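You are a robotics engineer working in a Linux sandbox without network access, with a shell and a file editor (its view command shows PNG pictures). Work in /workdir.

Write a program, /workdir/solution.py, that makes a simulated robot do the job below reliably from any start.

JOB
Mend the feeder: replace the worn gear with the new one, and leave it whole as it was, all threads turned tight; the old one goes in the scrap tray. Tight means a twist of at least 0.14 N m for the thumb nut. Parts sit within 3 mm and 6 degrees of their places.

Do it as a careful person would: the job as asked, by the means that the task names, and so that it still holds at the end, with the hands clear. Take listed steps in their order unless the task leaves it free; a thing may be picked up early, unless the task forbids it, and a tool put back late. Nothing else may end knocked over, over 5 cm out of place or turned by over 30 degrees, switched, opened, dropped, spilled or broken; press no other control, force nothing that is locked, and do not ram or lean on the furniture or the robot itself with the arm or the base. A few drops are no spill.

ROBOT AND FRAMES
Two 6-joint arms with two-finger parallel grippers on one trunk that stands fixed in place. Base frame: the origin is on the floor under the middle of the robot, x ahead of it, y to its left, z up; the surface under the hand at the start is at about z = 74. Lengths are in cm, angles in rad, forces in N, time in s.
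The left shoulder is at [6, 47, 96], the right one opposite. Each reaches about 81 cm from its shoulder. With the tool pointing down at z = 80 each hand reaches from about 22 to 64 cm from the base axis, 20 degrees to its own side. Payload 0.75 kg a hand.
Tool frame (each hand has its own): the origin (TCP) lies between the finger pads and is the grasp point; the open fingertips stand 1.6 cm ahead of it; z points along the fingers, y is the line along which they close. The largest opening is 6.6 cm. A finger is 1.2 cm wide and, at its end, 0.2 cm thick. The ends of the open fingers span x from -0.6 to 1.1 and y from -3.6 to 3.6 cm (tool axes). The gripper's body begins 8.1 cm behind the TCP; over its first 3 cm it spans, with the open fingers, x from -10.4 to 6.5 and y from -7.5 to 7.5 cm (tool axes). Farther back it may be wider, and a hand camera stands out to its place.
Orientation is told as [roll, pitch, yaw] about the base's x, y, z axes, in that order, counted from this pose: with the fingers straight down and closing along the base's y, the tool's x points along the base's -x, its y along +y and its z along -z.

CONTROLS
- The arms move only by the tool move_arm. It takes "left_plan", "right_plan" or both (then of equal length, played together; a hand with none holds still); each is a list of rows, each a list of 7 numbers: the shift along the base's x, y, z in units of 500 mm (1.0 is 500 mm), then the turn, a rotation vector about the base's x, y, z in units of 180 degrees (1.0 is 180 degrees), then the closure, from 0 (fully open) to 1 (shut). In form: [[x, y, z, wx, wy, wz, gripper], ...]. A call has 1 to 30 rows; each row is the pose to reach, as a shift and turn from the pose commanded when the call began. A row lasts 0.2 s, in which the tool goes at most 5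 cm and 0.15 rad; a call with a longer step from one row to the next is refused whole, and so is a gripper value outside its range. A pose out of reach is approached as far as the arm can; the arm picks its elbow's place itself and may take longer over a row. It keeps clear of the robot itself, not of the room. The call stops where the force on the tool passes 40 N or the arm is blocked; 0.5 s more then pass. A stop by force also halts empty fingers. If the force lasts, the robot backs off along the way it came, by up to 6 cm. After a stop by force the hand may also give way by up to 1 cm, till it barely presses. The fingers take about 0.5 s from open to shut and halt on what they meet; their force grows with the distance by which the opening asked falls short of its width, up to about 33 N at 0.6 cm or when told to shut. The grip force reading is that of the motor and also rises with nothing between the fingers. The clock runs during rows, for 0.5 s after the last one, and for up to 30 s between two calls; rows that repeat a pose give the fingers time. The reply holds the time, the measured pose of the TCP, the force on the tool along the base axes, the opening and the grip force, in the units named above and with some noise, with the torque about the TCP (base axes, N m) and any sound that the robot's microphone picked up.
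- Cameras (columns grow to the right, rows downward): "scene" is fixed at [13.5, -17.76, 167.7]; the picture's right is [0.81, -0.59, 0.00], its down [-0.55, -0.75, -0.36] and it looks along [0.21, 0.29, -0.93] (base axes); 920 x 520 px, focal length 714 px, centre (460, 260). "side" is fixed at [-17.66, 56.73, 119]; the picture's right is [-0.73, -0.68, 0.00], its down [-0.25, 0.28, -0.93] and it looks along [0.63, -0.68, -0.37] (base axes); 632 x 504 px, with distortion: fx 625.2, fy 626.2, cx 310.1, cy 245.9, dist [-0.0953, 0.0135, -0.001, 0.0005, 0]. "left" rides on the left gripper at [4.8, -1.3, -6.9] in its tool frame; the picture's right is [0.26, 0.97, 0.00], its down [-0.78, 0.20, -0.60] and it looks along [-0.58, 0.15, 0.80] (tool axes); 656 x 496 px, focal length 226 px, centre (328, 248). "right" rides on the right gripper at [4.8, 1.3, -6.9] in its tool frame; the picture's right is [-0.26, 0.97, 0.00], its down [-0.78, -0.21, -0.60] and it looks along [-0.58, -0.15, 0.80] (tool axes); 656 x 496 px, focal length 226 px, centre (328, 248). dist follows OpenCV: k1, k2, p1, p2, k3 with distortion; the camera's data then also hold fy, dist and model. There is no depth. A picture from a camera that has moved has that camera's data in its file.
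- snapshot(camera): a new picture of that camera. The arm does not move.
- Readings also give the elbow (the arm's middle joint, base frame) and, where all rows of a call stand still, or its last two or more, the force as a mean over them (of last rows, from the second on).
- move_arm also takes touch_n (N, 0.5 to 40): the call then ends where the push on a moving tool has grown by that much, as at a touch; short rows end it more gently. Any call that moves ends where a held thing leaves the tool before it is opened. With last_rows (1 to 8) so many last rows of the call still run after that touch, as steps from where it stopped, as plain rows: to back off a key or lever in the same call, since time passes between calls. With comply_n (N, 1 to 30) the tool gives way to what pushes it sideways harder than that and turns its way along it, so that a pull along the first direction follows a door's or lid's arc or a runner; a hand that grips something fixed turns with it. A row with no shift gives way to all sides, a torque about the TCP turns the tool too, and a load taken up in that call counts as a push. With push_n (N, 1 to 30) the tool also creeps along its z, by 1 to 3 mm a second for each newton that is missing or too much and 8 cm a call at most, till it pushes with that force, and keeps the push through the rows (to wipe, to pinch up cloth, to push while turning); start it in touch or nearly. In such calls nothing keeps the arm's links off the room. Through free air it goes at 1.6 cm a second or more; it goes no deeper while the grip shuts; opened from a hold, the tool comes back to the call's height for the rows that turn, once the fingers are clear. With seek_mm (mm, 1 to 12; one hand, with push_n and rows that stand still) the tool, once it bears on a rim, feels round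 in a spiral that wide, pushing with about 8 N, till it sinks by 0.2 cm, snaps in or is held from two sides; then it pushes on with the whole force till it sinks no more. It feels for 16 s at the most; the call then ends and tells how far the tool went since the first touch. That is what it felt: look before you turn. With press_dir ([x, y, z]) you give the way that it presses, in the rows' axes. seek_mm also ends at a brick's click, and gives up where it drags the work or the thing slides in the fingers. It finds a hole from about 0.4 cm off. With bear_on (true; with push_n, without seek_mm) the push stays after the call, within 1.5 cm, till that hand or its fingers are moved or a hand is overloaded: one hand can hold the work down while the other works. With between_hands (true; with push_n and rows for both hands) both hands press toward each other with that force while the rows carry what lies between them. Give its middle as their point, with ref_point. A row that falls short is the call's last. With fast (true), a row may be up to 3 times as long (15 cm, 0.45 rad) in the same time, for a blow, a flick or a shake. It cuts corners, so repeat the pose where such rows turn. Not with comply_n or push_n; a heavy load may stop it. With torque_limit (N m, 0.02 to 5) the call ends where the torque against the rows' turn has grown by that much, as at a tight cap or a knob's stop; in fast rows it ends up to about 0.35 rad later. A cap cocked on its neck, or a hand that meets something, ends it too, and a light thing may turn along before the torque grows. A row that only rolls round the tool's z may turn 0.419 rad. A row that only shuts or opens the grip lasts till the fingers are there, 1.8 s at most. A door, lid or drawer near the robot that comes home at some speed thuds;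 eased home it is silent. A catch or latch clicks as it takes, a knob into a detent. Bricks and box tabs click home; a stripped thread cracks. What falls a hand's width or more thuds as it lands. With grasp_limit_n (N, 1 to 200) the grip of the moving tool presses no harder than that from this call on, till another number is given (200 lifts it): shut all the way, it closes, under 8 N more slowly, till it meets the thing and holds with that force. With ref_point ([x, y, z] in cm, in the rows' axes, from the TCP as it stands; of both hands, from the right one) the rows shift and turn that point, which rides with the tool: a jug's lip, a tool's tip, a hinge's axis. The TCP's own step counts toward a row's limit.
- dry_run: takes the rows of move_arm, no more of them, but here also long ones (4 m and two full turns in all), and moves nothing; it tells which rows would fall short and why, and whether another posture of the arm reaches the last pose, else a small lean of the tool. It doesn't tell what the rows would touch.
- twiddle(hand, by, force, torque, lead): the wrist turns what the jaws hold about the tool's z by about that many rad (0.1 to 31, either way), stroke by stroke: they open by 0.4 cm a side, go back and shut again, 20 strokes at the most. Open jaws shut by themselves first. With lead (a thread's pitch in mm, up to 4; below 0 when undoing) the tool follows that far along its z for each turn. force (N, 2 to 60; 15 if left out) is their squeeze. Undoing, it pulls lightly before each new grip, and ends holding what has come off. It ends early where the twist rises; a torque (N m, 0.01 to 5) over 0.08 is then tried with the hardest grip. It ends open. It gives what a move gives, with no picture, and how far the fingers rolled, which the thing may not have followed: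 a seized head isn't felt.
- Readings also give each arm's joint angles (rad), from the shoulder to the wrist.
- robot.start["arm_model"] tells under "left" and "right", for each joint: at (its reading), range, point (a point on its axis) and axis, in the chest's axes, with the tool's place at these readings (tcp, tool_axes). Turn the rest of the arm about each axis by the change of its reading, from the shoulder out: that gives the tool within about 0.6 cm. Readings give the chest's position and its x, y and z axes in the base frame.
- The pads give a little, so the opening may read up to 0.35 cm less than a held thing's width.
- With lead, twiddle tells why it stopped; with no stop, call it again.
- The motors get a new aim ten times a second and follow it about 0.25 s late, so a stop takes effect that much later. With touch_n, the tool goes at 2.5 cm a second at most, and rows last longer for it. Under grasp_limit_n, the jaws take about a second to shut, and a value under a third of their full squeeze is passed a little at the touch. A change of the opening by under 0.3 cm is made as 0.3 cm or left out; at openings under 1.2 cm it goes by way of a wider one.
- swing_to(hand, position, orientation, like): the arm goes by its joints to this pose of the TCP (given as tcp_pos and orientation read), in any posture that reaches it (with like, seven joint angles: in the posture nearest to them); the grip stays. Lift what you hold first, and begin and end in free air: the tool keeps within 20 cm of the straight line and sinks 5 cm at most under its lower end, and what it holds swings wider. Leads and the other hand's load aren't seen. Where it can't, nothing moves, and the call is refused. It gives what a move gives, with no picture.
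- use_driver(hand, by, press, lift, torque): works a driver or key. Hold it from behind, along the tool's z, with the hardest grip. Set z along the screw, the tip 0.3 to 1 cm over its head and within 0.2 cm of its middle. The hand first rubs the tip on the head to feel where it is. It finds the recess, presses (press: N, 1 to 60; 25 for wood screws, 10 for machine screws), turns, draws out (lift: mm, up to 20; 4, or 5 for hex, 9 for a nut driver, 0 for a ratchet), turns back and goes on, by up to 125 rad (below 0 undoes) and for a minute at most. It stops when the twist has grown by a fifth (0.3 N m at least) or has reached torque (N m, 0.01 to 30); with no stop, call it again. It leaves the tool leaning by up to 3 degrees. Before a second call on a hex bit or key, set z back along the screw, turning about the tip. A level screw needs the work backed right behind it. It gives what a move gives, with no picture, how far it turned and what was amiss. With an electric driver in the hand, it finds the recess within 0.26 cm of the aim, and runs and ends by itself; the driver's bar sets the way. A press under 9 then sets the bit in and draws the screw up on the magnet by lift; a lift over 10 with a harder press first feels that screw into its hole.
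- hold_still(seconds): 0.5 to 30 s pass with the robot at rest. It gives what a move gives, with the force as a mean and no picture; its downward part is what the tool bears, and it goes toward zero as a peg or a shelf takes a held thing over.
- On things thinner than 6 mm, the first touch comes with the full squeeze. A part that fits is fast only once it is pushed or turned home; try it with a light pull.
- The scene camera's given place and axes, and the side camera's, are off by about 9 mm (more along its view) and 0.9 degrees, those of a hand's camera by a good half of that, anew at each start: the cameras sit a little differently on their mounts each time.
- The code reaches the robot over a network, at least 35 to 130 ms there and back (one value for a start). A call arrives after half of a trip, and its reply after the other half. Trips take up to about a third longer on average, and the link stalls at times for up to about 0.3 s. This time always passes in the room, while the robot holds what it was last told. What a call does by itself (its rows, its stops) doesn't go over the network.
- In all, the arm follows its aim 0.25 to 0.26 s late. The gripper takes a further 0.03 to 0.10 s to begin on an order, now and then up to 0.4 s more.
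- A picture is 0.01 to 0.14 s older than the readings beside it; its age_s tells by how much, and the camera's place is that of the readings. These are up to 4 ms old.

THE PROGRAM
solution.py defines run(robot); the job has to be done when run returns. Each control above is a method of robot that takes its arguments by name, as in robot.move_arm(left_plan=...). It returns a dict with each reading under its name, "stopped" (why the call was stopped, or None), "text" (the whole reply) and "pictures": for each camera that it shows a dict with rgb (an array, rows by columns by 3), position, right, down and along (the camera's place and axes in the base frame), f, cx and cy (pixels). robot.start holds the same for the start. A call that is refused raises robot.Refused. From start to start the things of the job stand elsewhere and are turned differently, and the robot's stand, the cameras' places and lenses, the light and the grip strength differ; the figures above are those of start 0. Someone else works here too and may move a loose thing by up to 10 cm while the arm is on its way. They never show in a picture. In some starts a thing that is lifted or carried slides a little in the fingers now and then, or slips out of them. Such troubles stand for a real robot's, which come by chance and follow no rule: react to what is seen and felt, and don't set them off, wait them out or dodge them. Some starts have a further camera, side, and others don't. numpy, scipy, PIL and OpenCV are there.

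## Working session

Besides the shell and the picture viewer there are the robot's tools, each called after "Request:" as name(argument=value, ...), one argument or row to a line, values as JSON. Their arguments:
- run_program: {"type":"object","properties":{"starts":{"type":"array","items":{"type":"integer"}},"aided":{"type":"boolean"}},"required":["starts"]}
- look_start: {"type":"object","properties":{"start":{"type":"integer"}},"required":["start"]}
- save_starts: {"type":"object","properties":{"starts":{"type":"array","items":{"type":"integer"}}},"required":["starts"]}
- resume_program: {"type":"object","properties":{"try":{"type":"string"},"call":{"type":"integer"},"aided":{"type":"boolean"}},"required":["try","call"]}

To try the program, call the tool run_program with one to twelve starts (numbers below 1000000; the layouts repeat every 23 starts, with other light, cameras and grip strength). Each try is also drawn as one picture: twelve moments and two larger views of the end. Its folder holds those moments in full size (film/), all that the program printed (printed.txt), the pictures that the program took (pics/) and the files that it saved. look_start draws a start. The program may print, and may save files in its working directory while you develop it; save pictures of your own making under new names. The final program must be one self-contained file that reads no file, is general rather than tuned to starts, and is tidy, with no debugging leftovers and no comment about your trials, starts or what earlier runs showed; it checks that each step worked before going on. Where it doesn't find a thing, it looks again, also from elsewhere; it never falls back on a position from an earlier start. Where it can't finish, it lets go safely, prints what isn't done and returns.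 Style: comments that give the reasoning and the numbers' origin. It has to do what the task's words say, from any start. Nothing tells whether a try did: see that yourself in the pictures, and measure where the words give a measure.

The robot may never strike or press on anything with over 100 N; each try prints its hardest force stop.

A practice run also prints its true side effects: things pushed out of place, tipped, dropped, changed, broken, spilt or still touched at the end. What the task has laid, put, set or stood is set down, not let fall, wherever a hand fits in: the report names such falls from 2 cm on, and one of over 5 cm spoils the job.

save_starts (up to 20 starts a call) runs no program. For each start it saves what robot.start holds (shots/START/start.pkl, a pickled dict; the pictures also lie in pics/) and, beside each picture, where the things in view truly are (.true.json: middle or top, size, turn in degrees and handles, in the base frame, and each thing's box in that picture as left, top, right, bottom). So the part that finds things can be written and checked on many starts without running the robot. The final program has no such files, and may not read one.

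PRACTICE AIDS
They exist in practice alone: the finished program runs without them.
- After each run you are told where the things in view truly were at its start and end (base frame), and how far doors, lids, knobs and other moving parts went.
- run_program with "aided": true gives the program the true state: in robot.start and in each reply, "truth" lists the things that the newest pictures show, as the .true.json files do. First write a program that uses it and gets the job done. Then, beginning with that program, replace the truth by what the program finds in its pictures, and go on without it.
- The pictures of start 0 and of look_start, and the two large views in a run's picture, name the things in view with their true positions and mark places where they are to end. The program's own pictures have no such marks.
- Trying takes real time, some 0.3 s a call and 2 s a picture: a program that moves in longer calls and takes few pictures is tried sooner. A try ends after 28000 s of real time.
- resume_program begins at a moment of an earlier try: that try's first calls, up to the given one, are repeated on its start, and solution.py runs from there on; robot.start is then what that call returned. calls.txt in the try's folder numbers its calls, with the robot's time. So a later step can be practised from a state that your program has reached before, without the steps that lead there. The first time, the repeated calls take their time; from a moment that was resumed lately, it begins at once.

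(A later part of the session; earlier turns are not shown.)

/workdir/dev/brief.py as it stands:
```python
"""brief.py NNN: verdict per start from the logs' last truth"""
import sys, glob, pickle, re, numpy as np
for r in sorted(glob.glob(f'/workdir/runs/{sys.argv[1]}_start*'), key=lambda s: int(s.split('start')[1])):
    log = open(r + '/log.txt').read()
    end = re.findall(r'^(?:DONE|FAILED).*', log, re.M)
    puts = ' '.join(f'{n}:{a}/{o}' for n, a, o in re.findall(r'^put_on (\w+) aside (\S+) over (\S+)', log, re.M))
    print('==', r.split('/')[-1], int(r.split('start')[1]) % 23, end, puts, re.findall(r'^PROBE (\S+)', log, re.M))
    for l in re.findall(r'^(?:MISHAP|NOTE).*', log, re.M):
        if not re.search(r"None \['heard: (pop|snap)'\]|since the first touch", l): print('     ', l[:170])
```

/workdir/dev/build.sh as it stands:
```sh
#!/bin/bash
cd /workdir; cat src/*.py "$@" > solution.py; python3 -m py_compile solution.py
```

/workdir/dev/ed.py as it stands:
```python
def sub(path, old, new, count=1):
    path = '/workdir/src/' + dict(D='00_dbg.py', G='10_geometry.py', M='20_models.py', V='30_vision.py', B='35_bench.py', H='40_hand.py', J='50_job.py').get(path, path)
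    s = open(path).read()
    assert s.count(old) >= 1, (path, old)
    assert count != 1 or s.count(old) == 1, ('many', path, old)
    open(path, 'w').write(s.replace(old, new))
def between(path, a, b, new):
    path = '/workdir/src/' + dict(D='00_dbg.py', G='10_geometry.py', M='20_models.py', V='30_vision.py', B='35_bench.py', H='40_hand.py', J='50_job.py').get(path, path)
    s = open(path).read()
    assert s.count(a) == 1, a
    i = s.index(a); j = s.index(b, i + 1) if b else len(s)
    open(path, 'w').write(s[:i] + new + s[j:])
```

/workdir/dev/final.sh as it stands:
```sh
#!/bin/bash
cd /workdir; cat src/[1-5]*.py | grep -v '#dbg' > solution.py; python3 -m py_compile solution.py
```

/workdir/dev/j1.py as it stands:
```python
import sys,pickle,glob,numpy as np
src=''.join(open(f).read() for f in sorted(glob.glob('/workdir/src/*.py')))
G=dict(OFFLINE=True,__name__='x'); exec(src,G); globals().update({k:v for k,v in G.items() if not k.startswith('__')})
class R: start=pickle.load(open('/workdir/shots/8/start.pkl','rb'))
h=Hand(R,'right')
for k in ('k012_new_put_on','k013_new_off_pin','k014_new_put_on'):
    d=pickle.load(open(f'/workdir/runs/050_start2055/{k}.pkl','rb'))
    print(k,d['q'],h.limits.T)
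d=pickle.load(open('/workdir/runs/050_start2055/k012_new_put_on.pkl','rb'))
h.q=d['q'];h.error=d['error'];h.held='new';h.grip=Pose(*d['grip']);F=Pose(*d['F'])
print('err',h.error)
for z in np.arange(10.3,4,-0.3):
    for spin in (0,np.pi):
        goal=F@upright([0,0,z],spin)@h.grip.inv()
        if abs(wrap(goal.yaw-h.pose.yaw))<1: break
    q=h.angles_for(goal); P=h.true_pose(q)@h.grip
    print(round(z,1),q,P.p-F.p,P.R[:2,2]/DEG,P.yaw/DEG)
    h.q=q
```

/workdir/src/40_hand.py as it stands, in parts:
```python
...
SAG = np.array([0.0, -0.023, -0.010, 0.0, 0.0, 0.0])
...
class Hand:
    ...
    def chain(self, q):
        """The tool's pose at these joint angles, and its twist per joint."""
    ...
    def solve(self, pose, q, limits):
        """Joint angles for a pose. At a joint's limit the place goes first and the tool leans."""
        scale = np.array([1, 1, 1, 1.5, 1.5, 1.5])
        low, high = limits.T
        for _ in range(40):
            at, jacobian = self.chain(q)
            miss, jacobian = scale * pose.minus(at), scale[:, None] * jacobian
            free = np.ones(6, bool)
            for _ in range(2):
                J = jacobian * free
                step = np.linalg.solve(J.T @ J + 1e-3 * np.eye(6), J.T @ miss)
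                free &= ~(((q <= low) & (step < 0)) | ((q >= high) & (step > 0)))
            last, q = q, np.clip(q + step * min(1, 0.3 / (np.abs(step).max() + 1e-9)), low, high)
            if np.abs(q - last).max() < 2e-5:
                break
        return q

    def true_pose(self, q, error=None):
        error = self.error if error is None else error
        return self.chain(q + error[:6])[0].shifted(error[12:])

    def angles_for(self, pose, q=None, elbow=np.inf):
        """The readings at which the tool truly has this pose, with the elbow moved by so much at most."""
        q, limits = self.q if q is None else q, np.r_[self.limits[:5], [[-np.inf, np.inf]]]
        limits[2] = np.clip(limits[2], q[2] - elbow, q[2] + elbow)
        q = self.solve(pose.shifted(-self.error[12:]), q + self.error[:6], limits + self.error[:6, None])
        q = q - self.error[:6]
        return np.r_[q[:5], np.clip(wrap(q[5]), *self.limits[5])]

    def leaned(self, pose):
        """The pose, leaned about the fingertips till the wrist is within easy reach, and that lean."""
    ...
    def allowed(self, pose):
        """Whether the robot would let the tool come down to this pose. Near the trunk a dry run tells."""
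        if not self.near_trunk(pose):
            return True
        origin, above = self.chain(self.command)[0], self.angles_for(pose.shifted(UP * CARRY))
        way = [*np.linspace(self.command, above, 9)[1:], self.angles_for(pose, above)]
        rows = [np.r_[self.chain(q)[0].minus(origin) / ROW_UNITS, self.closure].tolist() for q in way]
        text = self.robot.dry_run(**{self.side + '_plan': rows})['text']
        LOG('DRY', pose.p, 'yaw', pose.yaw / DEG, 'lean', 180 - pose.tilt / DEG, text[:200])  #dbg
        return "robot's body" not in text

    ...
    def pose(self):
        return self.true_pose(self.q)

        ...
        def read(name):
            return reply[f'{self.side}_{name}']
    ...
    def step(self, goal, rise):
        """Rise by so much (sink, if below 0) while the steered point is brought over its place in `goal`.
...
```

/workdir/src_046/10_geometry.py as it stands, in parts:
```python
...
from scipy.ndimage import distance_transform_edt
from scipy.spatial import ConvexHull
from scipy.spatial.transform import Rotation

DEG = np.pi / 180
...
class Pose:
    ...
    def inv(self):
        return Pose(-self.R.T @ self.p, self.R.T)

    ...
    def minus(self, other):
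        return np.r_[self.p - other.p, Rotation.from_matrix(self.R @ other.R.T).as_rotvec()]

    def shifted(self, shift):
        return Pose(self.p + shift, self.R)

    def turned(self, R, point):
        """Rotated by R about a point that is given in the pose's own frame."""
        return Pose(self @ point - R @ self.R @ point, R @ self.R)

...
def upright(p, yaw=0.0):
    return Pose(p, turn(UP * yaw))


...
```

```bash
cd /workdir && cat >> dev/j1.py <<'E'
print('----')
_J['job']=type('J',(),dict(feeder=F))
def stub(q):
    h.command=q; h.q=q-SAG; return True
h.swing=stub; h.send=lambda c: stub(c[-1]); h.force=np.zeros(3); h.twist=0; h.width=1.46
for q2 in (0.46,0.48,0.5,0.52):
    h.q=d['q'].copy(); h.q[2]=q2
    goal=F@upright([0,0,8],spin)@h.grip.inv()
    h.q=h.angles_for(goal,elbow=0.0001); h.command=h.q+SAG
    goal=F@upright([0,0,4.1],spin)@h.grip.inv()
    for i in range(14):
        h.step(goal,-0.25); print('      ',h.q)
    print()
E
python3 dev/j1.py | sed -n '/----/,$p' | cut -c1-150 | paste - - | cut -c1-110,140-220 | head -64
```

```text
----	   step #None p [-0.06 -0.08  7.18] off [-0.06 -0.08] lean [-1.  -1.3] B 0.0 F [0 0] tw 0 w 1.46 q2 0.46 ]
       [ 0.95  1.12  0.46 -0.07  1.62  2.55]	   step #None p [-0.11 -0.15  6.37] off [-0.11 -0.15] lean [-0.7 46 q2 0.46 lead [  0 -23 -10   0   0   0]
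       [ 0.95  1.13  0.46 -0.07  1.61  2.55]	   step #None p [-0.25 -0.11  5.55] off [-0.25 -0.11] lean [-9.  46 q2 0.47 lead [  0 -23 -10   0   0   0]
       [ 1.02  1.15  0.47 -0.25  1.6   2.61]	   step #None p [-0.19 -0.18  4.74] off [-0.19 -0.18] lean [-8.9 46 q2 0.46 lead [  0 -23 -10   0   0   0]
       [ 1.02  1.16  0.46 -0.25  1.6   2.61]	   step #None p [-0.07 -0.32  3.92] off [-0.07 -0.32] lean [-1.9 46 q2 0.47 lead [  0 -23 -10   0   0   0]
       [ 0.96  1.17  0.47 -0.11  1.58  2.56]	   step #None p [-0.32  0.12  3.94] off [-0.32  0.12] lean [ 7.3 46 q2 0.47 lead [  0 -23 -10   0   0   0]
       [0.89 1.17 0.47 0.1  1.57 2.48]	   step #None p [-0.25  0.12  3.66] off [-0.25  0.12] lean [ 3.  -3.4] 0.47 lead [  0 -23 -10   0   0   0]
       [0.93 1.17 0.47 0.   1.57 2.52]	   step #None p [-0.19  0.16  3.57] off [-0.19  0.16] lean [ 1.1 -2.1] 0.47 lead [  0 -23 -10   0   0   0]
       [ 0.94  1.17  0.47 -0.03  1.56  2.54]	   step #None p [-0.17  0.23  3.51] off [-0.17  0.23] lean [ 0.2 46 q2 0.47 lead [  0 -23 -10   0   0   0]
       [ 0.95  1.17  0.47 -0.05  1.55  2.54]	   step #None p [-0.19  0.34  3.45] off [-0.19  0.34] lean [-0.1 46 q2 0.48 lead [  0 -23 -10   0   0   0]
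       [ 0.95  1.17  0.48 -0.06  1.55  2.55]	   step #None p [0.03 0.18 3.39] off [0.03 0.18] lean [-0.3 -1.6] 0.48 lead [  0 -23 -10   0   0   0]
       [ 0.95  1.17  0.48 -0.06  1.55  2.55]	   step #None p [-0.1   0.29  3.33] off [-0.1   0.29] lean [-0.4 46 q2 0.48 lead [  0 -23 -10   0   0   0]
       [ 0.95  1.17  0.48 -0.06  1.54  2.55]	   step #None p [-0.24  0.14  3.39] off [-0.24  0.14] lean [ 5.1 46 q2 0.48 lead [  0 -23 -10   0   0   0]
       [0.91 1.17 0.48 0.05 1.55 2.5 ]	   step #None p [-0.2   0.15  3.22] off [-0.2   0.15] lean [ 2.  -2.9] 0.48 lead [  0 -23 -10   0   0   0]
       [ 0.93  1.17  0.48 -0.01  1.55  2.53]	
   step #None p [-0.06 -0.08  7.18] off [-0.06 -0.08] lean [-1.1 -1.5] B 0.0 F [0 0] tw 0 w 1.46 q2 0.48 lead     [ 0.95  1.11  0.48 -0.07  1.6   2.55]
   step #None p [-0.11 -0.15  6.37] off [-0.11 -0.15] lean [-0.8 -1.1] B 0.0 F [0 0] tw 0 w 1.46 q2 0.48 lead     [ 0.95  1.12  0.48 -0.07  1.6   2.55]
   step #None p [-0.25 -0.11  5.55] off [-0.25 -0.11] lean [-9.1  5.2] B 0.0 F [0 0] tw 0 w 1.46 q2 0.49 lead     [ 1.02  1.14  0.49 -0.25  1.59  2.62]
   step #None p [-0.19 -0.18  4.74] off [-0.19 -0.18] lean [-9.1  5.5] B 0.0 F [0 0] tw 0 w 1.46 q2 0.48 lead     [ 1.02  1.15  0.48 -0.25  1.58  2.62]
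   step #None p [-0.07 -0.31  3.92] off [-0.07 -0.31] lean [-2.   0.9] B 0.0 F [0 0] tw 0 w 1.46 q2 0.49 lead     [ 0.96  1.16  0.49 -0.11  1.57  2.56]
   step #None p [-0.03 -0.36  3.21] off [-0.03 -0.36] lean [ 5.5 -4.8] B 0.0 F [0 0] tw 0 w 1.46 q2 0.49 lead     [0.9  1.17 0.49 0.05 1.56 2.49]
   step #None p [-0.13 -0.06  3.05] off [-0.13 -0.06] lean [ 2.4 -2.9] B 0.0 F [0 0] tw 0 w 1.46 q2 0.49 lead     [ 0.93  1.17  0.49 -0.01  1.55  2.52]
   step #None p [-0.14  0.09  2.97] off [-0.14  0.09] lean [ 0.9 -2.1] B 0.0 F [0 0] tw 0 w 1.46 q2 0.49 lead     [ 0.94  1.17  0.49 -0.04  1.54  2.53]
   step #None p [-0.16  0.24  2.91] off [-0.16  0.24] lean [ 0.1 -1.8] B 0.0 F [0 0] tw 0 w 1.46 q2 0.49 lead     [ 0.95  1.17  0.49 -0.05  1.53  2.54]
   step #None p [-0.18  0.34  2.85] off [-0.18  0.34] lean [-0.2 -1.8] B 0.0 F [0 0] tw 0 w 1.46 q2 0.50 lead     [ 0.95  1.17  0.5  -0.06  1.53  2.54]
   step #None p [0.04 0.19 2.79] off [0.04 0.19] lean [-0.4 -1.7] B 0.0 F [0 0] tw 0 w 1.46 q2 0.50 lead [  0  0.95  1.17  0.5  -0.06  1.52  2.54]
   step #None p [-0.09  0.29  2.73] off [-0.09  0.29] lean [-0.5 -1.7] B 0.0 F [0 0] tw 0 w 1.46 q2 0.50 lead     [ 0.95  1.17  0.5  -0.06  1.52  2.55]
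   step #None p [-0.25  0.15  2.79] off [-0.25  0.15] lean [ 5.1 -5.4] B 0.0 F [0 0] tw 0 w 1.46 q2 0.50 lead     [0.91 1.17 0.5  0.06 1.53 2.5 ]
   step #None p [-0.21  0.15  2.62] off [-0.21  0.15] lean [ 1.9 -3. ] B 0.0 F [0 0] tw 0 w 1.46 q2 0.50 lead     [ 0.93  1.17  0.5  -0.01  1.53  2.53]
	   step #None p [-0.05 -0.07  7.18] off [-0.05 -0.07] lean [-1.3 -1.7] B 0.0 F [0 0] tw 0 w 1.46 q2 0.50 lead
       [ 0.95  1.1   0.5  -0.07  1.59  2.55]	   step #None p [-0.11 -0.15  6.37] off [-0.11 -0.15] lean [-1.  46 q2 0.50 lead [  0 -23 -10   0   0   0]
       [ 0.95  1.11  0.5  -0.07  1.58  2.55]	   step #None p [-0.25 -0.1   5.55] off [-0.25 -0.1 ] lean [-9.2 46 q2 0.51 lead [  0 -23 -10   0   0   0]
       [ 1.02  1.13  0.51 -0.25  1.58  2.62]	   step #None p [-0.18 -0.17  4.74] off [-0.18 -0.17] lean [-9.2 46 q2 0.50 lead [  0 -23 -10   0   0   0]
       [ 1.02  1.14  0.5  -0.25  1.57  2.62]	   step #None p [-0.07 -0.31  3.92] off [-0.07 -0.31] lean [-2.2 46 q2 0.51 lead [  0 -23 -10   0   0   0]
       [ 0.96  1.15  0.51 -0.11  1.55  2.56]	   step #None p [-0.05 -0.38  3.11] off [-0.05 -0.38] lean [ 5.4 46 q2 0.51 lead [  0 -23 -10   0   0   0]
       [0.9  1.16 0.51 0.05 1.54 2.49]	   step #None p [-0.23 -0.18  2.45] off [-0.23 -0.18] lean [ 2.6 -2.7] 0.51 lead [  0 -23 -10   0   0   0]
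       [ 0.93  1.17  0.51 -0.01  1.53  2.52]	   step #None p [-0.18  0.04  2.37] off [-0.18  0.04] lean [ 0.9 46 q2 0.51 lead [  0 -23 -10   0   0   0]
       [ 0.94  1.17  0.51 -0.04  1.52  2.53]	   step #None p [-0.17  0.22  2.31] off [-0.17  0.22] lean [ 0.  46 q2 0.51 lead [  0 -23 -10   0   0   0]
       [ 0.95  1.17  0.51 -0.05  1.51  2.54]	   step #None p [-0.18  0.34  2.25] off [-0.18  0.34] lean [-0.3 46 q2 0.52 lead [  0 -23 -10   0   0   0]
       [ 0.95  1.17  0.52 -0.06  1.5   2.54]	   step #None p [0.04 0.19 2.19] off [0.04 0.19] lean [-0.5 -1.9] 0.52 lead [  0 -23 -10   0   0   0]
       [ 0.95  1.17  0.52 -0.06  1.5   2.54]	   step #None p [-0.09  0.29  2.13] off [-0.09  0.29] lean [-0.6 46 q2 0.52 lead [  0 -23 -10   0   0   0]
       [ 0.95  1.17  0.52 -0.06  1.5   2.55]	   step #None p [-0.25  0.14  2.18] off [-0.25  0.14] lean [ 4.9 46 q2 0.52 lead [  0 -23 -10   0   0   0]
       [0.91 1.17 0.52 0.05 1.51 2.5 ]	   step #None p [-0.2   0.15  2.02] off [-0.2   0.15] lean [ 1.8 -3.1] 0.52 lead [  0 -23 -10   0   0   0]
       [ 0.93  1.17  0.52 -0.02  1.5   2.53]	
   step #None p [-0.05 -0.07  7.18] off [-0.05 -0.07] lean [-1.4 -1.9] B 0.0 F [0 0] tw 0 w 1.46 q2 0.52 lead     [ 0.95  1.09  0.52 -0.07  1.57  2.55]
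   step #None p [-0.11 -0.15  6.37] off [-0.11 -0.15] lean [-1.1 -1.5] B 0.0 F [0 0] tw 0 w 1.46 q2 0.52 lead     [ 0.95  1.1   0.52 -0.07  1.57  2.55]
   step #None p [-0.24 -0.1   5.55] off [-0.24 -0.1 ] lean [-9.4  4.9] B 0.0 F [0 0] tw 0 w 1.46 q2 0.52 lead     [ 1.02  1.12  0.52 -0.25  1.56  2.62]
   step #None p [-0.18 -0.17  4.74] off [-0.18 -0.17] lean [-9.3  5.2] B 0.0 F [0 0] tw 0 w 1.46 q2 0.52 lead     [ 1.02  1.14  0.52 -0.26  1.56  2.62]
   step #None p [-0.06 -0.3   3.92] off [-0.06 -0.3 ] lean [-2.3  0.5] B 0.0 F [0 0] tw 0 w 1.46 q2 0.52 lead     [ 0.96  1.14  0.52 -0.11  1.54  2.56]
   step #None p [-0.04 -0.38  3.11] off [-0.04 -0.38] lean [ 5.3 -5.1] B 0.0 F [0 0] tw 0 w 1.46 q2 0.52 lead     [0.9  1.16 0.52 0.05 1.53 2.49]
   step #None p [-0.03 -0.38  2.4 ] off [-0.03 -0.38] lean [ 9.5 -8.6] B 0.0 F [0 0] tw 0 w 1.46 q2 0.53 lead     [0.86 1.17 0.53 0.15 1.52 2.44]
   step #None p [-0.19 -0.13  1.97] off [-0.19 -0.13] lean [ 4.1 -4.3] B 0.0 F [0 0] tw 0 w 1.46 q2 0.53 lead     [0.91 1.17 0.53 0.03 1.51 2.5 ]
   step #None p [-0.18  0.05  1.84] off [-0.18  0.05] lean [ 1.6 -2.8] B 0.0 F [0 0] tw 0 w 1.46 q2 0.53 lead     [ 0.93  1.17  0.53 -0.02  1.5   2.52]
   step #None p [-0.3  -0.03  1.78] off [-0.3  -0.03] lean [ 0.9 -1.8] B 0.0 F [0 0] tw 0 w 1.46 q2 0.53 lead     [ 0.94  1.17  0.53 -0.04  1.5   2.53]
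   step #None p [-0.22  0.23  1.71] off [-0.22  0.23] lean [-0.1 -1.9] B 0.0 F [0 0] tw 0 w 1.46 q2 0.53 lead     [ 0.95  1.17  0.53 -0.05  1.49  2.54]
   step #None p [-0.09  0.26  1.65] off [-0.09  0.26] lean [-0.5 -2. ] B 0.0 F [0 0] tw 0 w 1.46 q2 0.54 lead     [ 0.95  1.17  0.54 -0.06  1.48  2.54]
   step #None p [-0.03  0.25  1.59] off [-0.03  0.25] lean [-0.7 -2. ] B 0.0 F [0 0] tw 0 w 1.46 q2 0.54 lead     [ 0.95  1.17  0.54 -0.06  1.48  2.55]
   step #None p [0.   0.23 1.53] off [0.   0.23] lean [-0.8 -1.9] B 0.0 F [0 0] tw 0 w 1.46 q2 0.54 lead [  0  0.95  1.17  0.54 -0.06  1.48  2.55]
	
```

```bash
cd /workdir && cp -r src /tmp/src_before && cd dev && python3 - <<'E'
from ed import *
between('H', "        scale = np.array([1, 1, 1, 1.5, 1.5, 1.5])\n", "    def true_pose", '''        scale = np.array([1, 1, 1, 1.5, 1.5, 1.5])
        low, high = limits.T
        q = np.clip(q, low, high)
        for _ in range(40):
            at, jacobian = self.chain(q)
            damped, miss = np.r_[scale[:, None] * jacobian, 0.03 * np.eye(6)], scale * pose.minus(at)
            step = lsq_linear(damped, np.r_[miss, np.zeros(6)], (low - q, high - q + 1e-9), 'bvls').x
            q = q + step * min(1, 0.3 / (np.abs(step).max() + 1e-9))
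            if np.abs(step).max() < 2e-5:
                break
        return q

''')
sub('G', "from scipy.spatial import ConvexHull\n", "from scipy.optimize import lsq_linear\nfrom scipy.spatial import ConvexHull\n")
sub('H', '''return "robot's body" not in text''', "return 'fall short' not in text")
E
cat ed.py; sed -n '/def solve/,/def angles_for/p' ../src/40_hand.py
```

```text
def sub(path, old, new, count=1):
    path = '/workdir/src/' + dict(D='00_dbg.py', G='10_geometry.py', M='20_models.py', V='30_vision.py', B='35_bench.py', H='40_hand.py', J='50_job.py').get(path, path)
    s = open(path).read()
    assert s.count(old) >= 1, (path, old)
    assert count != 1 or s.count(old) == 1, ('many', path, old)
    open(path, 'w').write(s.replace(old, new))
def between(path, a, b, new):
    path = '/workdir/src/' + dict(D='00_dbg.py', G='10_geometry.py', M='20_models.py', V='30_vision.py', B='35_bench.py', H='40_hand.py', J='50_job.py').get(path, path)
    s = open(path).read()
    assert s.count(a) == 1, a
    i = s.index(a); j = s.index(b, i + 1) if b else len(s)
    open(path, 'w').write(s[:i] + new + s[j:])
    def solve(self, pose, q, limits):
        """Joint angles for a pose. At a joint's limit the place goes first and the tool leans."""
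        scale = np.array([1, 1, 1, 1.5, 1.5, 1.5])
        low, high = limits.T
        q = np.clip(q, low, high)
        for _ in range(40):
            at, jacobian = self.chain(q)
            damped, miss = np.r_[scale[:, None] * jacobian, 0.03 * np.eye(6)], scale * pose.minus(at)
            step = lsq_linear(damped, np.r_[miss, np.zeros(6)], (low - q, high - q + 1e-9), 'bvls').x
            q = q + step * min(1, 0.3 / (np.abs(step).max() + 1e-9))
            if np.abs(step).max() < 2e-5:
                break
        return q

    def true_pose(self, q, error=None):
        error = self.error if error is None else error
        return self.chain(q + error[:6])[0].shifted(error[12:])

    def angles_for(self, pose, q=None, elbow=np.inf):
```

```bash
cd /workdir && cat > dev/j2.py <<'E'
import sys,pickle,glob,time,numpy as np
def load(d):
    src=''.join(open(f).read() for f in sorted(glob.glob(d+'/*.py')))
    G=dict(OFFLINE=True,__name__='x'); exec(src,G); return G
A,B=load('/tmp/src_before'),load('/workdir/src')
class R: start=pickle.load(open('/workdir/shots/8/start.pkl','rb'))
rng=np.random.default_rng(0); DEG=np.pi/180
res=[];T=[0,0]
for i in range(700):
    side=rng.choice(['left','right']); s=1 if side=='left' else -1
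    way=rng.uniform(40,70) if i%2 else rng.uniform(56,63); a=rng.uniform(-65,0)*DEG
    p=np.array([6+way*np.cos(a),s*(47+way*np.sin(a)),74+rng.uniform(1.8,14)]); yaw=rng.uniform(-3.1,3.1); tilt=rng.normal(0,3*DEG,3)*[1,1,0]
    out=[]
    for k,G in enumerate((A,B)):
        h=G['Hand'](R,side); tool=G['pointing_down'](p,yaw).turned(G['turn'](tilt),[0,0,1.6])
        if way>61: tool=h.leaned(tool)[0]
        t=time.time()
        q0=h.angles_for(tool.shifted([0,0,1.])); h.q=q0
        q=h.angles_for(tool); T[k]+=time.time()-t
        m=h.true_pose(q).minus(tool)
        z=h.true_pose(q).R[:,2]
        out.append((np.linalg.norm(m[:3]),G['angle_between'](z,tool.R[:,2])/DEG,q))
    res.append((way,p[2]-74,*out[0][:2],*out[1][:2],out[0][2],out[1][2]))
print(T)
a=np.array([r[:6] for r in res])
d=np.array([np.abs(r[6]-r[7]).max() for r in res])
print('differ',(d>0.01).sum())
for r,dd in zip(res,d):
    if dd>0.01: print(np.array(r[:6]),r[6][:5],r[7][:5])
E
python3 dev/j2.py | head -70
```

```text
[2.4840879440307617, 2.510590076446533]
differ 30
[59.91  9.41  0.11 24.92  0.01  4.16] [ 0.84  1.16  0.45 -0.45  1.56] [ 0.71  1.13  0.45 -0.03  1.55]
[59.31  7.41  0.07  3.93  0.01  2.97] [ 0.14  1.16  0.45 -0.07  1.55] [ 0.13  1.16  0.45 -0.03  1.55]
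[59.68  4.51  3.1  10.8   0.01  4.17] [0.56 1.16 0.45 0.15 1.49] [ 0.61  1.16  0.54 -0.01  1.43]
[58.67  5.39  2.22  8.04  0.    1.42] [ 0.91  1.16  0.45 -0.15  1.56] [ 0.87  1.16  0.51 -0.02  1.52]
[59.96  4.24  3.77 18.6   0.01  5.43] [0.32 1.16 0.45 0.25 1.49] [ 0.42  1.16  0.55 -0.05  1.4 ]
[60.17 10.78  0.1  28.83  0.01  6.6 ] [0.54 1.16 0.45 0.59 1.57] [0.69 1.11 0.45 0.1  1.55]
[59.97  3.53  3.96  6.92  0.01  4.12] [ 1.04  1.16  0.45 -0.06  1.47] [1.02 1.16 0.58 0.   1.38]
[60.01 12.21  0.12 40.06  0.02  8.32] [0.04 1.16 0.45 0.71 1.6 ] [0.25 1.08 0.45 0.03 1.57]
[60.17  8.41  0.11 18.19  0.01  3.75] [ 0.43  1.16  0.45 -0.32  1.53] [ 0.33  1.14  0.45 -0.01  1.53]
[60.94  9.1   0.11 22.8   0.01  5.92] [0.78 1.16 0.45 0.42 1.5 ] [0.9  1.13 0.45 0.03 1.49]
[60.29  6.45  0.92  2.98  0.    0.9 ] [ 0.47  1.16  0.45 -0.06  1.49] [ 0.46  1.16  0.48 -0.02  1.48]
[58.82  7.47  0.09  4.23  0.    1.34] [ 1.12  1.16  0.45 -0.09  1.58] [ 1.1   1.16  0.45 -0.02  1.58]
[60.32  6.23  1.2   8.52  0.01  7.31] [0.18 1.16 0.45 0.09 1.48] [0.19 1.16 0.49 0.05 1.46]
[60.65  5.89  1.63  6.56  0.    1.25] [0.68 1.16 0.45 0.12 1.47] [0.72 1.16 0.5  0.01 1.44]
[60.42  8.38  0.09 15.03  0.    2.44] [1.01 1.16 0.45 0.32 1.52] [1.1  1.14 0.45 0.06 1.52]
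[60.11  7.47  0.07  4.49  0.    1.9 ] [0.07 1.16 0.45 0.11 1.52] [0.09 1.16 0.45 0.04 1.52]
[60.56  3.27  4.78 20.39  0.02  8.81] [ 0.88  1.16  0.45 -0.24  1.45] [0.78 1.16 0.59 0.07 1.33]
[58.63  5.06  2.83 18.4   0.01  3.71] [0.35 1.16 0.45 0.23 1.56] [ 0.45  1.16  0.53 -0.08  1.5 ]
[60.5   3.27  4.69 17.69  0.01  3.28] [ 0.13  1.16  0.45 -0.22  1.45] [0.03 1.16 0.59 0.08 1.34]
[60.84  4.77  3.22 19.18  0.02  7.9 ] [0.57 1.16 0.45 0.24 1.45] [ 0.66  1.16  0.54 -0.05  1.38]
[60.85  5.29  2.35 10.56  0.01  2.71] [0.99 1.16 0.45 0.15 1.45] [ 1.04  1.16  0.52 -0.02  1.41]
[60.92  6.73  0.89  9.69  0.    0.58] [ 0.72  1.16  0.45 -0.18  1.48] [ 0.67  1.16  0.47 -0.    1.46]
[60.85  3.27  4.39  7.61  0.01  5.66] [ 0.35  1.16  0.45 -0.1   1.42] [ 0.36  1.16  0.59 -0.11  1.32]
[59.05 12.23  0.12 38.95  0.01  5.65] [0.56 1.16 0.45 0.7  1.64] [0.76 1.08 0.45 0.04 1.61]
[59.86  3.47  4.05  6.92  0.01  4.99] [0.51 1.16 0.45 0.09 1.47] [0.51 1.16 0.58 0.09 1.38]
[59.3   6.33  1.23  8.01  0.    0.92] [-0.03  1.16  0.45  0.15  1.54] [0.01 1.16 0.48 0.01 1.52]
[60.99  9.77  0.12 29.4   0.02  9.3 ] [ 0.5   1.16  0.45 -0.49  1.51] [ 0.35  1.12  0.45 -0.    1.5 ]
[60.43  6.78  0.83  8.53  0.01  3.02] [0.21 1.16 0.45 0.18 1.5 ] [0.25 1.16 0.47 0.04 1.48]
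[60.97  4.01  3.94 19.13  0.02 12.04] [ 0.59  1.16  0.45 -0.21  1.42] [0.51 1.16 0.56 0.02 1.34]
[60.67  6.88  0.46  7.42  0.01  5.47] [ 0.12  1.16  0.45 -0.06  1.48] [0.1  1.16 0.46 0.02 1.47]
```

```bash
cd /workdir && cat > dev/j3.py <<'E'
import pickle,glob,numpy as np
np.set_printoptions(precision=2,suppress=True,linewidth=200)
rows=[]
for f in sorted(glob.glob('/workdir/runs/0[34]*_start*/k*.pkl')):
    if not any(t in f for t in ('pick_up','off_pin','reach_for','scrap','lay_aside')): continue
    try: d=pickle.load(open(f,'rb'))
    except Exception: continue
    if 'q' in d and d['q'][1]>1.09: rows.append((d['q'][1],f[14:],d['q'],d['tool'][0][2]-74,np.degrees(np.arccos(-d['tool'][1][2,2]))))
for r in sorted(rows,key=lambda r:-r[0])[:40]: print(*r[1:3],'z %.1f lean %.0f'%r[3:])
print(len(rows))
E
python3 dev/j3.py; python3 - <<'E'
import pickle
s=pickle.load(open('/workdir/shots/8/start.pkl','rb'));print(s['arm_model']['left']['range'])
E
```

```text
039_start1148/k141_new_off_pin.pkl [ 1.16  1.2   0.41 -0.74  1.34  2.88] z 11.2 lean 39
039_start1148/k144_new_off_pin.pkl [ 0.93  1.19  0.3  -0.03  1.38  2.48] z 11.1 lean 15
039_start1148/k051_new_off_pin.pkl [0.79 1.18 0.43 0.44 1.29 2.17] z 10.3 lean 33
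039_start1148/k009_nut_reach_for.pkl [0.71 1.17 0.45 0.59 1.43 2.2 ] z 11.2 lean 38
039_start1148/k026_worn_reach_for.pkl [ 1.07  1.17  0.44 -0.47  1.28  2.7 ] z 9.2 lean 25
039_start1148/k008_nut_reach_for.pkl [0.7  1.17 0.45 0.69 1.43 2.2 ] z 12.7 lean 44
039_start1148/k015_nut_reach_for.pkl [ 1.13  1.17  0.46 -0.75  1.42  2.76] z 11.1 lean 38
039_start1148/k126_new_off_pin.pkl [0.75 1.16 0.46 0.55 1.32 2.2 ] z 11.3 lean 38
039_start1148/k084_new_off_pin.pkl [ 1.16  1.16  0.48 -0.75  1.32  2.82] z 11.4 lean 39
039_start1148/k071_new_off_pin.pkl [0.74 1.16 0.47 0.56 1.32 2.21] z 11.4 lean 38
039_start1148/k017_nut_reach_for.pkl [0.71 1.16 0.44 0.67 1.45 2.2 ] z 13.5 lean 44
039_start1148/k060_new_off_pin.pkl [ 1.15  1.16  0.47 -0.73  1.31  2.81] z 11.3 lean 38
039_start1148/k021_cover_reach_for.pkl [0.77 1.16 0.44 0.57 1.3  2.23] z 12.5 lean 40
039_start1148/k012_nut_reach_for.pkl [0.73 1.16 0.45 0.52 1.43 2.24] z 11.3 lean 35
039_start1148/k058_new_off_pin.pkl [ 1.16  1.15  0.48 -0.73  1.31  2.81] z 11.4 lean 38
039_start1148/k014_nut_reach_for.pkl [ 1.13  1.15  0.47 -0.84  1.43  2.77] z 13.1 lean 43
039_start1148/k005_wheel_reach_for.pkl [0.76 1.15 0.48 0.54 1.29 2.21] z 11.5 lean 37
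037_start1117/k010_nut_lay_aside.pkl [ 0.52  1.15  0.72  0.49  1.92 -2.6 ] z 4.8 lean 42
039_start1148/k098_new_off_pin.pkl [ 1.15  1.15  0.49 -0.72  1.3   2.83] z 11.4 lean 38
039_start1148/k044_new_off_pin.pkl [ 1.16  1.15  0.49 -0.74  1.3   2.83] z 11.5 lean 39
039_start1148/k140_new_off_pin.pkl [ 1.15  1.15  0.49 -0.72  1.3   2.83] z 11.4 lean 38
032_start1111/k057_cover_pick_up.pkl [ 1.26  1.15  0.51 -0.    1.3  -1.05] z 7.5 lean 13
039_start1148/k112_new_off_pin.pkl [0.75 1.15 0.5  0.56 1.3  2.19] z 11.3 lean 38
032_start1111/k058_cover_pick_up.pkl [ 1.29  1.14  0.59  0.    1.2  -0.98] z 5.6 lean 14
032_start1111/k070_nut_pick_up.pkl [ 0.6   1.14  0.61  0.44  1.49 -2.62] z 6.4 lean 28
039_start1148/k022_cover_reach_for.pkl [0.87 1.14 0.46 0.19 1.28 2.39] z 10.1 lean 21
039_start1148/k041_new_pick_up.pkl [ 1.1   1.13  0.61 -0.08  1.36  2.67] z 4.7 lean 1
039_start1148/k148_cover_pick_up.pkl [ 1.22  1.13  0.66 -0.09  1.34  2.78] z 3.4 lean 0
039_start1151/k035_nut_off_pin.pkl [ 0.8   1.13  0.44 -0.22  1.54 -0.56] z 10.5 lean 12
041_start1151/k036_nut_off_pin.pkl [ 0.85  1.12  0.45 -0.35  1.54 -0.52] z 10.8 lean 19
047_start2055/k024_new_lay_aside.pkl [ 1.15  1.12  0.6  -0.02  1.43 -0.45] z 5.5 lean 0
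039_start1174/k024_new_off_pin.pkl [ 0.69  1.12  0.53 -0.01  1.55 -0.92] z 7.6 lean 2
039_start1148/k072_new_off_pin.pkl [0.75 1.12 0.55 0.55 1.27 2.22] z 11.3 lean 37
047_start2055/k030_new_off_pin.pkl [ 0.94  1.12  0.51 -0.05  1.56  2.54] z 8.0 lean 2
039_start1148/k090_new_off_pin.pkl [0.74 1.12 0.57 0.58 1.25 2.18] z 11.0 lean 39
039_start1148/k143_new_off_pin.pkl [ 0.93  1.12  0.44 -0.03  1.3   2.48] z 11.3 lean 16
039_start1148/k101_new_off_pin.pkl [ 1.16  1.12  0.56 -0.74  1.25  2.85] z 11.3 lean 38
039_start1148/k074_new_off_pin.pkl [0.74 1.12 0.57 0.57 1.25 2.17] z 11.2 lean 39
039_start1151/k023_new_off_pin.pkl [ 0.69  1.11  0.52 -0.    1.55 -0.92] z 8.2 lean 2
039_start1148/k025_worn_reach_for.pkl [ 0.95  1.11  0.46 -0.09  1.25  2.52] z 11.0 lean 17
64
[[-3.05433, 3.05433], [-1.81514, 1.22173], [0.0, 0.0], [0.03491, 3.10669], [-3.05433, 3.05433], [-1.8326, 2.19911], [-3.05433, 3.05433]]
```

```bash
cd /workdir && dev/build.sh
```

```text
(no output)
```

Request:
run_program(
  starts=[2056,2052,1148,1151,2055,1174],
  aided=true,
)

```text
start 2056: the program ran to its end; ended at 776 s after 701 calls; force stops 0; side effects: none; picture: runs/052_start2056/film.png
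truly, at the start (base frame, cm): new gear middle [29.9, 15.5, 75.4], turned -106.0 degrees; feeder cover middle [46.0, 10.0, 81.6], turned -90.0 degrees; thumb nut middle [46.0, 6.7, 82.7], turned -90.0 degrees; feed wheel middle [46.0, 10.0, 83.2], turned -90.0 degrees; worn gear middle [46.0, 10.0, 80.0], turned -90.0 degrees; scrap tray top [43.6, -6.0, 74.4], turned -31.0 degrees; scrap tray middle [43.6, -6.0, 75.1], turned -31.0 degrees; spares dish middle [29.9, 15.5, 74.6], turned -106.0 degrees; blue fuse middle [42.5, 40.2, 75.8], turned -90.0 degrees; terminal block middle [48.0, 40.2, 75.8], turned -90.0 degrees; red fuse middle [42.5, 45.8, 75.8], turned -90.0 degrees; module stand middle [48.0, 43.0, 74.7], turned -90.0 degrees; terminal block middle [48.0, 45.8, 75.8], turned -90.0 degrees; memory card middle [53.5, 43.0, 76.2], turned -90.0 degrees; feeder leaflet middle [70.0, 16.4, 87.3], turned -86.0 degrees
truly, at the end (base frame, cm): new gear middle [46.0, 10.0, 80.0], turned -105.0 degrees; feeder cover middle [46.0, 10.0, 81.6], turned -90.0 degrees; thumb nut middle [46.0, 6.7, 82.7], turned 166.0 degrees; feed wheel middle [46.0, 10.0, 83.2], turned -77.0 degrees; worn gear middle [43.6, -6.1, 75.4], turned -89.0 degrees; scrap tray top [43.7, -5.8, 74.4], turned -31.0 degrees; red fuse middle [42.5, 45.8, 75.8], turned -90.0 degrees; blue fuse middle [42.5, 40.2, 75.8], turned -90.0 degrees; fan bridge middle [32.0, 64.0, 74.7], turned -87.0 degrees; terminal block middle [48.0, 45.8, 75.8], turned -90.0 degrees; terminal block middle [48.0, 40.2, 75.8], turned -90.0 degrees; module stand middle [48.0, 43.0, 74.7], turned -90.0 degrees; memory card middle [53.5, 43.0, 76.2], turned -90.0 degrees; printer controller middle [48.5, 64.0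, 76.5], turned -90.0 degrees; spares dish middle [29.9, 15.5, 74.6], turned -106.0 degrees

start 2052: the program ran to its end; ended at 684 s after 618 calls; force stops 0; side effects: none; picture: runs/052_start2052/film.png
truly, at the start (base frame, cm): new gear middle [28.0, 16.0, 75.4], turned -65.0 degrees; feeder cover middle [41.0, 5.0, 81.6], turned -90.0 degrees; thumb nut middle [41.0, 1.7, 82.7], turned -90.0 degrees; feed wheel middle [41.0, 5.0, 83.2], turned -90.0 degrees; worn gear middle [41.0, 5.0, 80.0], turned -90.0 degrees; scrap tray top [31.5, 1.2, 74.4], turned -85.0 degrees; scrap tray middle [31.5, 1.2, 75.1], turned -85.0 degrees; blue fuse middle [37.5, 35.2, 75.8], turned -90.0 degrees; terminal block middle [43.0, 35.2, 75.8], turned -90.0 degrees; spares dish middle [28.0, 16.0, 74.6], turned -65.0 degrees; red fuse middle [37.5, 40.8, 75.8], turned -90.0 degrees; terminal block middle [43.0, 40.8, 75.8], turned -90.0 degrees; memory card middle [48.5, 38.0, 76.2], turned -90.0 degrees; module stand middle [43.0, 38.0, 74.7], turned -90.0 degrees; feeder leaflet middle [64.0, 6.4, 87.3], turned -100.0 degrees
truly, at the end (base frame, cm): new gear middle [41.0, 5.0, 80.0], turned -65.0 degrees; feeder cover middle [41.1, 5.0, 81.6], turned -90.0 degrees; thumb nut middle [41.0, 1.7, 82.7], turned -179.0 degrees; feed wheel middle [41.0, 5.0, 83.2], turned -90.0 degrees; worn gear middle [31.6, 1.3, 75.4], turned -90.0 degrees; scrap tray top [31.5, 1.2, 74.4], turned -85.0 degrees; red fuse middle [37.5, 40.8, 75.8], turned -90.0 degrees; blue fuse middle [37.5, 35.2, 75.8], turned -90.0 degrees; terminal block middle [43.0, 40.8, 75.8], turned -90.0 degrees; fan bridge middle [27.0, 59.0, 74.7], turned -87.0 degrees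; terminal block middle [43.0, 35.2, 75.8], turned -90.0 degrees; module stand middle [43.0, 38.0, 74.7], turned -90.0 degrees; memory card middle [48.5, 38.0, 76.2], turned -90.0 degrees; printer controller middle [43.5, 59.0, 76.5], turned -90.0 degrees; spares dish middle [28.0, 16.0, 74.6], turned -65.0 degrees; stepper driver middle [38.5, 76.6, 75.7], turned -86.0 degrees

start 1148: the program ran to its end; ended at 714 s after 681 calls; force stops 0; side effects: none; picture: runs/052_start1148/film.png
truly, at the start (base frame, cm): new gear middle [45.1, 16.6, 75.4], turned -121.0 degrees; feeder cover middle [46.0, 5.0, 81.6], turned -90.0 degrees; thumb nut middle [46.0, 1.7, 82.7], turned -90.0 degrees; feed wheel middle [46.0, 5.0, 83.2], turned -90.0 degrees; worn gear middle [46.0, 5.0, 80.0], turned -90.0 degrees; scrap tray top [32.7, -4.5, 74.4], turned -102.0 degrees; scrap tray middle [32.7, -4.5, 75.1], turned -102.0 degrees; blue fuse middle [42.5, 35.2, 75.8], turned -90.0 degrees; spares dish middle [45.1, 16.6, 74.6], turned -121.0 degrees; terminal block middle [48.0, 35.2, 75.8], turned -90.0 degrees; red fuse middle [42.5, 40.8, 75.8], turned -90.0 degrees; terminal block middle [48.0, 40.8, 75.8], turned -90.0 degrees; module stand middle [48.0, 38.0, 74.7], turned -90.0 degrees; memory card middle [53.5, 38.0, 76.2], turned -90.0 degrees; feeder leaflet middle [67.9, -0.1, 87.3], turned -95.0 degrees
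truly, at the end (base frame, cm): new gear middle [46.0, 5.0, 80.0], turned -122.0 degrees; feeder cover middle [45.9, 5.0, 81.6], turned -90.0 degrees; thumb nut middle [46.0, 1.7, 82.7], turned -148.0 degrees; feed wheel middle [46.0, 5.0, 83.2], turned -88.0 degrees; worn gear middle [32.9, -4.7, 75.4], turned -82.0 degrees; scrap tray top [32.7, -4.5, 74.4], turned -102.0 degrees; fan bridge middle [32.0, 59.0, 74.7], turned -87.0 degrees; red fuse middle [42.5, 40.8, 75.8], turned -90.0 degrees; blue fuse middle [42.5, 35.2, 75.8], turned -90.0 degrees; terminal block middle [48.0, 40.8, 75.8], turned -90.0 degrees; terminal block middle [48.0, 35.2, 75.8], turned -90.0 degrees; module stand middle [48.0, 38.0, 74.7], turned -90.0 degrees; printer controller middle [48.5, 59.0, 76.5], turned -90.0 degrees; memory card middle [53.5, 38.0, 76.2], turned -90.0 degrees; stepper driver middle [48.9, 76.6, 75.7], turned -98.0 degrees; spares dish middle [45.1, 16.6, 74.6], turned -121.0 degrees
Trying again: the cover slipped out of the fingers.

start 1151: the program ran to its end; ended at 707 s after 659 calls; force stops 0; side effects: none; picture: runs/052_start1151/film.png
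truly, at the start (base frame, cm): new gear middle [54.4, 24.4, 75.4], turned -99.0 degrees; feeder cover middle [51.0, 10.0, 81.6], turned -90.0 degrees; thumb nut middle [51.0, 6.7, 82.7], turned -90.0 degrees; feed wheel middle [51.0, 10.0, 83.2], turned -90.0 degrees; worn gear middle [51.0, 10.0, 80.0], turned -90.0 degrees; scrap tray top [39.7, 18.2, 74.4], turned 70.0 degrees; scrap tray middle [39.7, 18.2, 75.1], turned 70.0 degrees; blue fuse middle [47.5, 40.2, 75.8], turned -90.0 degrees; spares dish middle [54.4, 24.4, 74.6], turned -99.0 degrees; terminal block middle [53.0, 40.2, 75.8], turned -90.0 degrees; red fuse middle [47.5, 45.8, 75.8], turned -90.0 degrees; terminal block middle [53.0, 45.8, 75.8], turned -90.0 degrees; module stand middle [53.0, 43.0, 74.7], turned -90.0 degrees; memory card middle [58.5, 43.0, 76.2], turned -90.0 degrees; feeder leaflet middle [72.9, 7.3, 87.3], turned -87.0 degrees
truly, at the end (base frame, cm): new gear middle [51.0, 10.0, 80.0], turned -99.0 degrees; feeder cover middle [51.0, 10.0, 81.6], turned -90.0 degrees; thumb nut middle [51.0, 6.7, 82.7], turned -145.0 degrees; feed wheel middle [51.0, 10.0, 83.2], turned -75.0 degrees; worn gear middle [39.6, 18.1, 75.4], turned -88.0 degrees; scrap tray top [39.7, 18.2, 74.4], turned 70.0 degrees; red fuse middle [47.5, 45.8, 75.8], turned -90.0 degrees; blue fuse middle [47.5, 40.2, 75.8], turned -90.0 degrees; fan bridge middle [37.0, 64.0, 74.7], turned -87.0 degrees; terminal block middle [53.0, 45.8, 75.8], turned -90.0 degrees; terminal block middle [53.0, 40.2, 75.8], turned -90.0 degrees; module stand middle [53.0, 43.0, 74.7], turned -90.0 degrees; memory card middle [58.5, 43.0, 76.2], turned -90.0 degrees; scrap tray middle [39.7, 18.2, 75.1], turned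 70.0 degrees; printer controller middle [53.5, 64.0, 76.5], turned -90.0 degrees; spares dish middle [54.5, 24.4, 74.6], turned -99.0 degrees

start 2055: the program ran to its end; ended at 750 s after 686 calls; force stops 0; side effects: none; picture: runs/052_start2055/film.png
truly, at the start (base frame, cm): new gear middle [30.3, 11.9, 75.4], turned -108.0 degrees; feeder cover middle [41.0, 0.0, 81.6], turned -90.0 degrees; thumb nut middle [41.0, -3.3, 82.7], turned -90.0 degrees; feed wheel middle [41.0, 0.0, 83.2], turned -90.0 degrees; worn gear middle [41.0, 0.0, 80.0], turned -90.0 degrees; scrap tray top [35.7, -16.1, 74.4], turned -76.0 degrees; scrap tray middle [35.7, -16.1, 75.1], turned -76.0 degrees; spares dish middle [30.3, 11.9, 74.6], turned -108.0 degrees; blue fuse middle [37.5, 30.2, 75.8], turned -90.0 degrees; terminal block middle [43.0, 30.2, 75.8], turned -90.0 degrees; red fuse middle [37.5, 35.8, 75.8], turned -90.0 degrees; feeder leaflet middle [66.6, 1.1, 87.3], turned -89.0 degrees; module stand middle [43.0, 33.0, 74.7], turned -90.0 degrees; terminal block middle [43.0, 35.8, 75.8], turned -90.0 degrees; memory card middle [48.5, 33.0, 76.2], turned -90.0 degrees
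truly, at the end (base frame, cm): new gear middle [41.0, 0.0, 80.0], turned -108.0 degrees; feeder cover middle [41.0, 0.0, 81.6], turned -90.0 degrees; thumb nut middle [41.0, -3.3, 82.7], turned 79.0 degrees; feed wheel middle [41.0, 0.0, 83.2], turned -91.0 degrees; worn gear middle [35.7, -15.9, 75.4], turned -90.0 degrees; scrap tray top [35.7, -16.0, 74.4], turned -76.0 degrees; fan bridge middle [27.0, 54.0, 74.7], turned -87.0 degrees; red fuse middle [37.5, 35.8, 75.8], turned -90.0 degrees; terminal block middle [43.0, 35.8, 75.8], turned -90.0 degrees; blue fuse middle [37.5, 30.2, 75.8], turned -90.0 degrees; printer controller middle [43.5, 54.0, 76.5], turned -90.0 degrees; terminal block middle [43.0, 30.2, 75.8], turned -90.0 degrees; module stand middle [43.0, 33.0, 74.7], turned -90.0 degrees; memory card middle [48.5, 33.0, 76.2], turned -90.0 degrees; stepper driver middle [38.5, 71.6, 75.7], turned -86.0 degrees; scrap tray middle [35.7, -16.0, 75.1], turned -76.0 degrees

start 1174: the program ran to its end; ended at 674 s after 648 calls; force stops 0; side effects: none; picture: runs/052_start1174/film.png
truly, at the start (base frame, cm): new gear middle [54.4, 24.4, 75.4], turned -99.0 degrees; feeder cover middle [51.0, 10.0, 81.6], turned -90.0 degrees; thumb nut middle [51.0, 6.7, 82.7], turned -90.0 degrees; feed wheel middle [51.0, 10.0, 83.2], turned -90.0 degrees; worn gear middle [51.0, 10.0, 80.0], turned -90.0 degrees; scrap tray top [39.7, 18.2, 74.4], turned 70.0 degrees; scrap tray middle [39.7, 18.2, 75.1], turned 70.0 degrees; blue fuse middle [47.5, 40.2, 75.8], turned -90.0 degrees; red fuse middle [47.5, 45.8, 75.8], turned -90.0 degrees; terminal block middle [53.0, 40.2, 75.8], turned -90.0 degrees; spares dish middle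 [54.4, 24.4, 74.6], turned -99.0 degrees; terminal block middle [53.0, 45.8, 75.8], turned -90.0 degrees; module stand middle [53.0, 43.0, 74.7], turned -90.0 degrees; memory card middle [58.5, 43.0, 76.2], turned -90.0 degrees; feeder leaflet middle [72.9, 7.3, 87.3], turned -87.0 degrees
truly, at the end (base frame, cm): new gear middle [51.0, 10.0, 80.0], turned -100.0 degrees; feeder cover middle [50.9, 10.0, 81.6], turned -90.0 degrees; thumb nut middle [51.0, 6.7, 82.7], turned -176.0 degrees; feed wheel middle [51.0, 10.0, 83.2], turned -89.0 degrees; worn gear middle [39.7, 18.0, 75.4], turned -90.0 degrees; scrap tray top [39.7, 18.2, 74.4], turned 70.0 degrees; red fuse middle [47.5, 45.8, 75.8], turned -90.0 degrees; blue fuse middle [47.5, 40.2, 75.8], turned -90.0 degrees; terminal block middle [53.0, 45.8, 75.8], turned -90.0 degrees; terminal block middle [53.0, 40.2, 75.8], turned -90.0 degrees; module stand middle [53.0, 43.0, 74.7], turned -90.0 degrees; scrap tray middle [39.7, 18.2, 75.1], turned 70.0 degrees; memory card middle [58.5, 43.0, 76.2], turned -90.0 degrees; spares dish middle [54.4, 24.4, 74.6], turned -99.0 degrees
```

```bash
cd /workdir && python3 dev/brief.py 052 && python3 - <<'E'
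import glob,re,numpy as np
for d in sorted(glob.glob('runs/052_start*')):
    L=open(d+'/log.txt').read()
    m=re.findall(r'step #\d+ p \[(.*?)\] off \[.*?\] lean \[(.*?)\].*q2 (\S+)',L)
    a=np.array([[*map(float,p.split()),np.hypot(*map(float,l.split())),float(q)] for p,l,q in m])
    near=np.hypot(a[:,0],a[:,1])<4
    print(d,'max lean at feeder',a[near,3].max().round(1),'min q2',a[:,4].min(),re.findall('WORKER.*',L))
E
```

```text
== 052_start1148 21 ['DONE #681'] new:0.04/-0.10 cover:0.06/-0.04 nut:0.13/-0.11 wheel:0.09/0.01 ['0.26']
      NOTE 345 left stopped in row 8 (left hand): the held thing left the tool; the commanded pose is now the measured one ['heard: thud', 'stopped in row 8 (left hand): the he
      MISHAP the cover slipped out of the fingers #345
== 052_start1151 1 ['DONE #659'] new:0.06/-0.09 cover:0.08/-0.05 nut:0.16/-0.13 wheel:0.06/-0.02 ['0.26']
== 052_start1174 1 ['DONE #648'] new:0.07/-0.11 cover:0.07/-0.07 nut:0.17/-0.19 wheel:0.06/-0.01 ['0.17']
== 052_start2052 5 ['DONE #618'] new:0.06/-0.09 cover:0.10/0.56 cover:0.07/-0.04 nut:0.06/-0.11 wheel:0.09/0.80 wheel:0.09/0.15 ['0.20']
== 052_start2055 8 ['DONE #686'] new:0.07/0.08 cover:0.05/0.08 nut:0.07/0.19 wheel:0.03/0.04 ['0.25']
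== 052_start2056 9 ['DONE #701'] new:0.07/-0.07 cover:0.05/0.01 nut:0.04/-0.07 wheel:0.20/0.94 wheel:0.02/0.04 ['0.24']
runs/052_start1148 max lean at feeder 4.5 min q2 0.43 ["WORKER left [('left', np.float64(60.5), True), ('right', np.float64(64.6), False)]"]
runs/052_start1151 max lean at feeder 6.1 min q2 0.43 ["WORKER left [('left', np.float64(60.7), True), ('right', np.float64(72.7), False)]"]
runs/052_start1174 max lean at feeder 4.7 min q2 0.42 ["WORKER left [('left', np.float64(60.6), True), ('right', np.float64(73.6), False)]"]
runs/052_start2052 max lean at feeder 3.8 min q2 0.79 ["WORKER left [('left', np.float64(56.9), True), ('right', np.float64(64.2), False)]"]
runs/052_start2055 max lean at feeder 2.6 min q2 0.44 ["WORKER right [('left', np.float64(61.6), False), ('right', np.float64(58.5), True)]"]
runs/052_start2056 max lean at feeder 2.8 min q2 0.74 ["WORKER left [('left', np.float64(56.9), True), ('right', np.float64(69.8), False)]"]
```

```bash
cd /workdir && dev/final.sh && awk 'length>120' solution.py; grep -nE 'dbg|LOG|KEEP|TRUTH|STATE|NOTE|_J\b|SPY' solution.py; wc -l solution.py; python3 -m pyflakes solution.py 2>&1 | head
```

```text
1791 solution.py
python3.13: No module named pyflakes
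```

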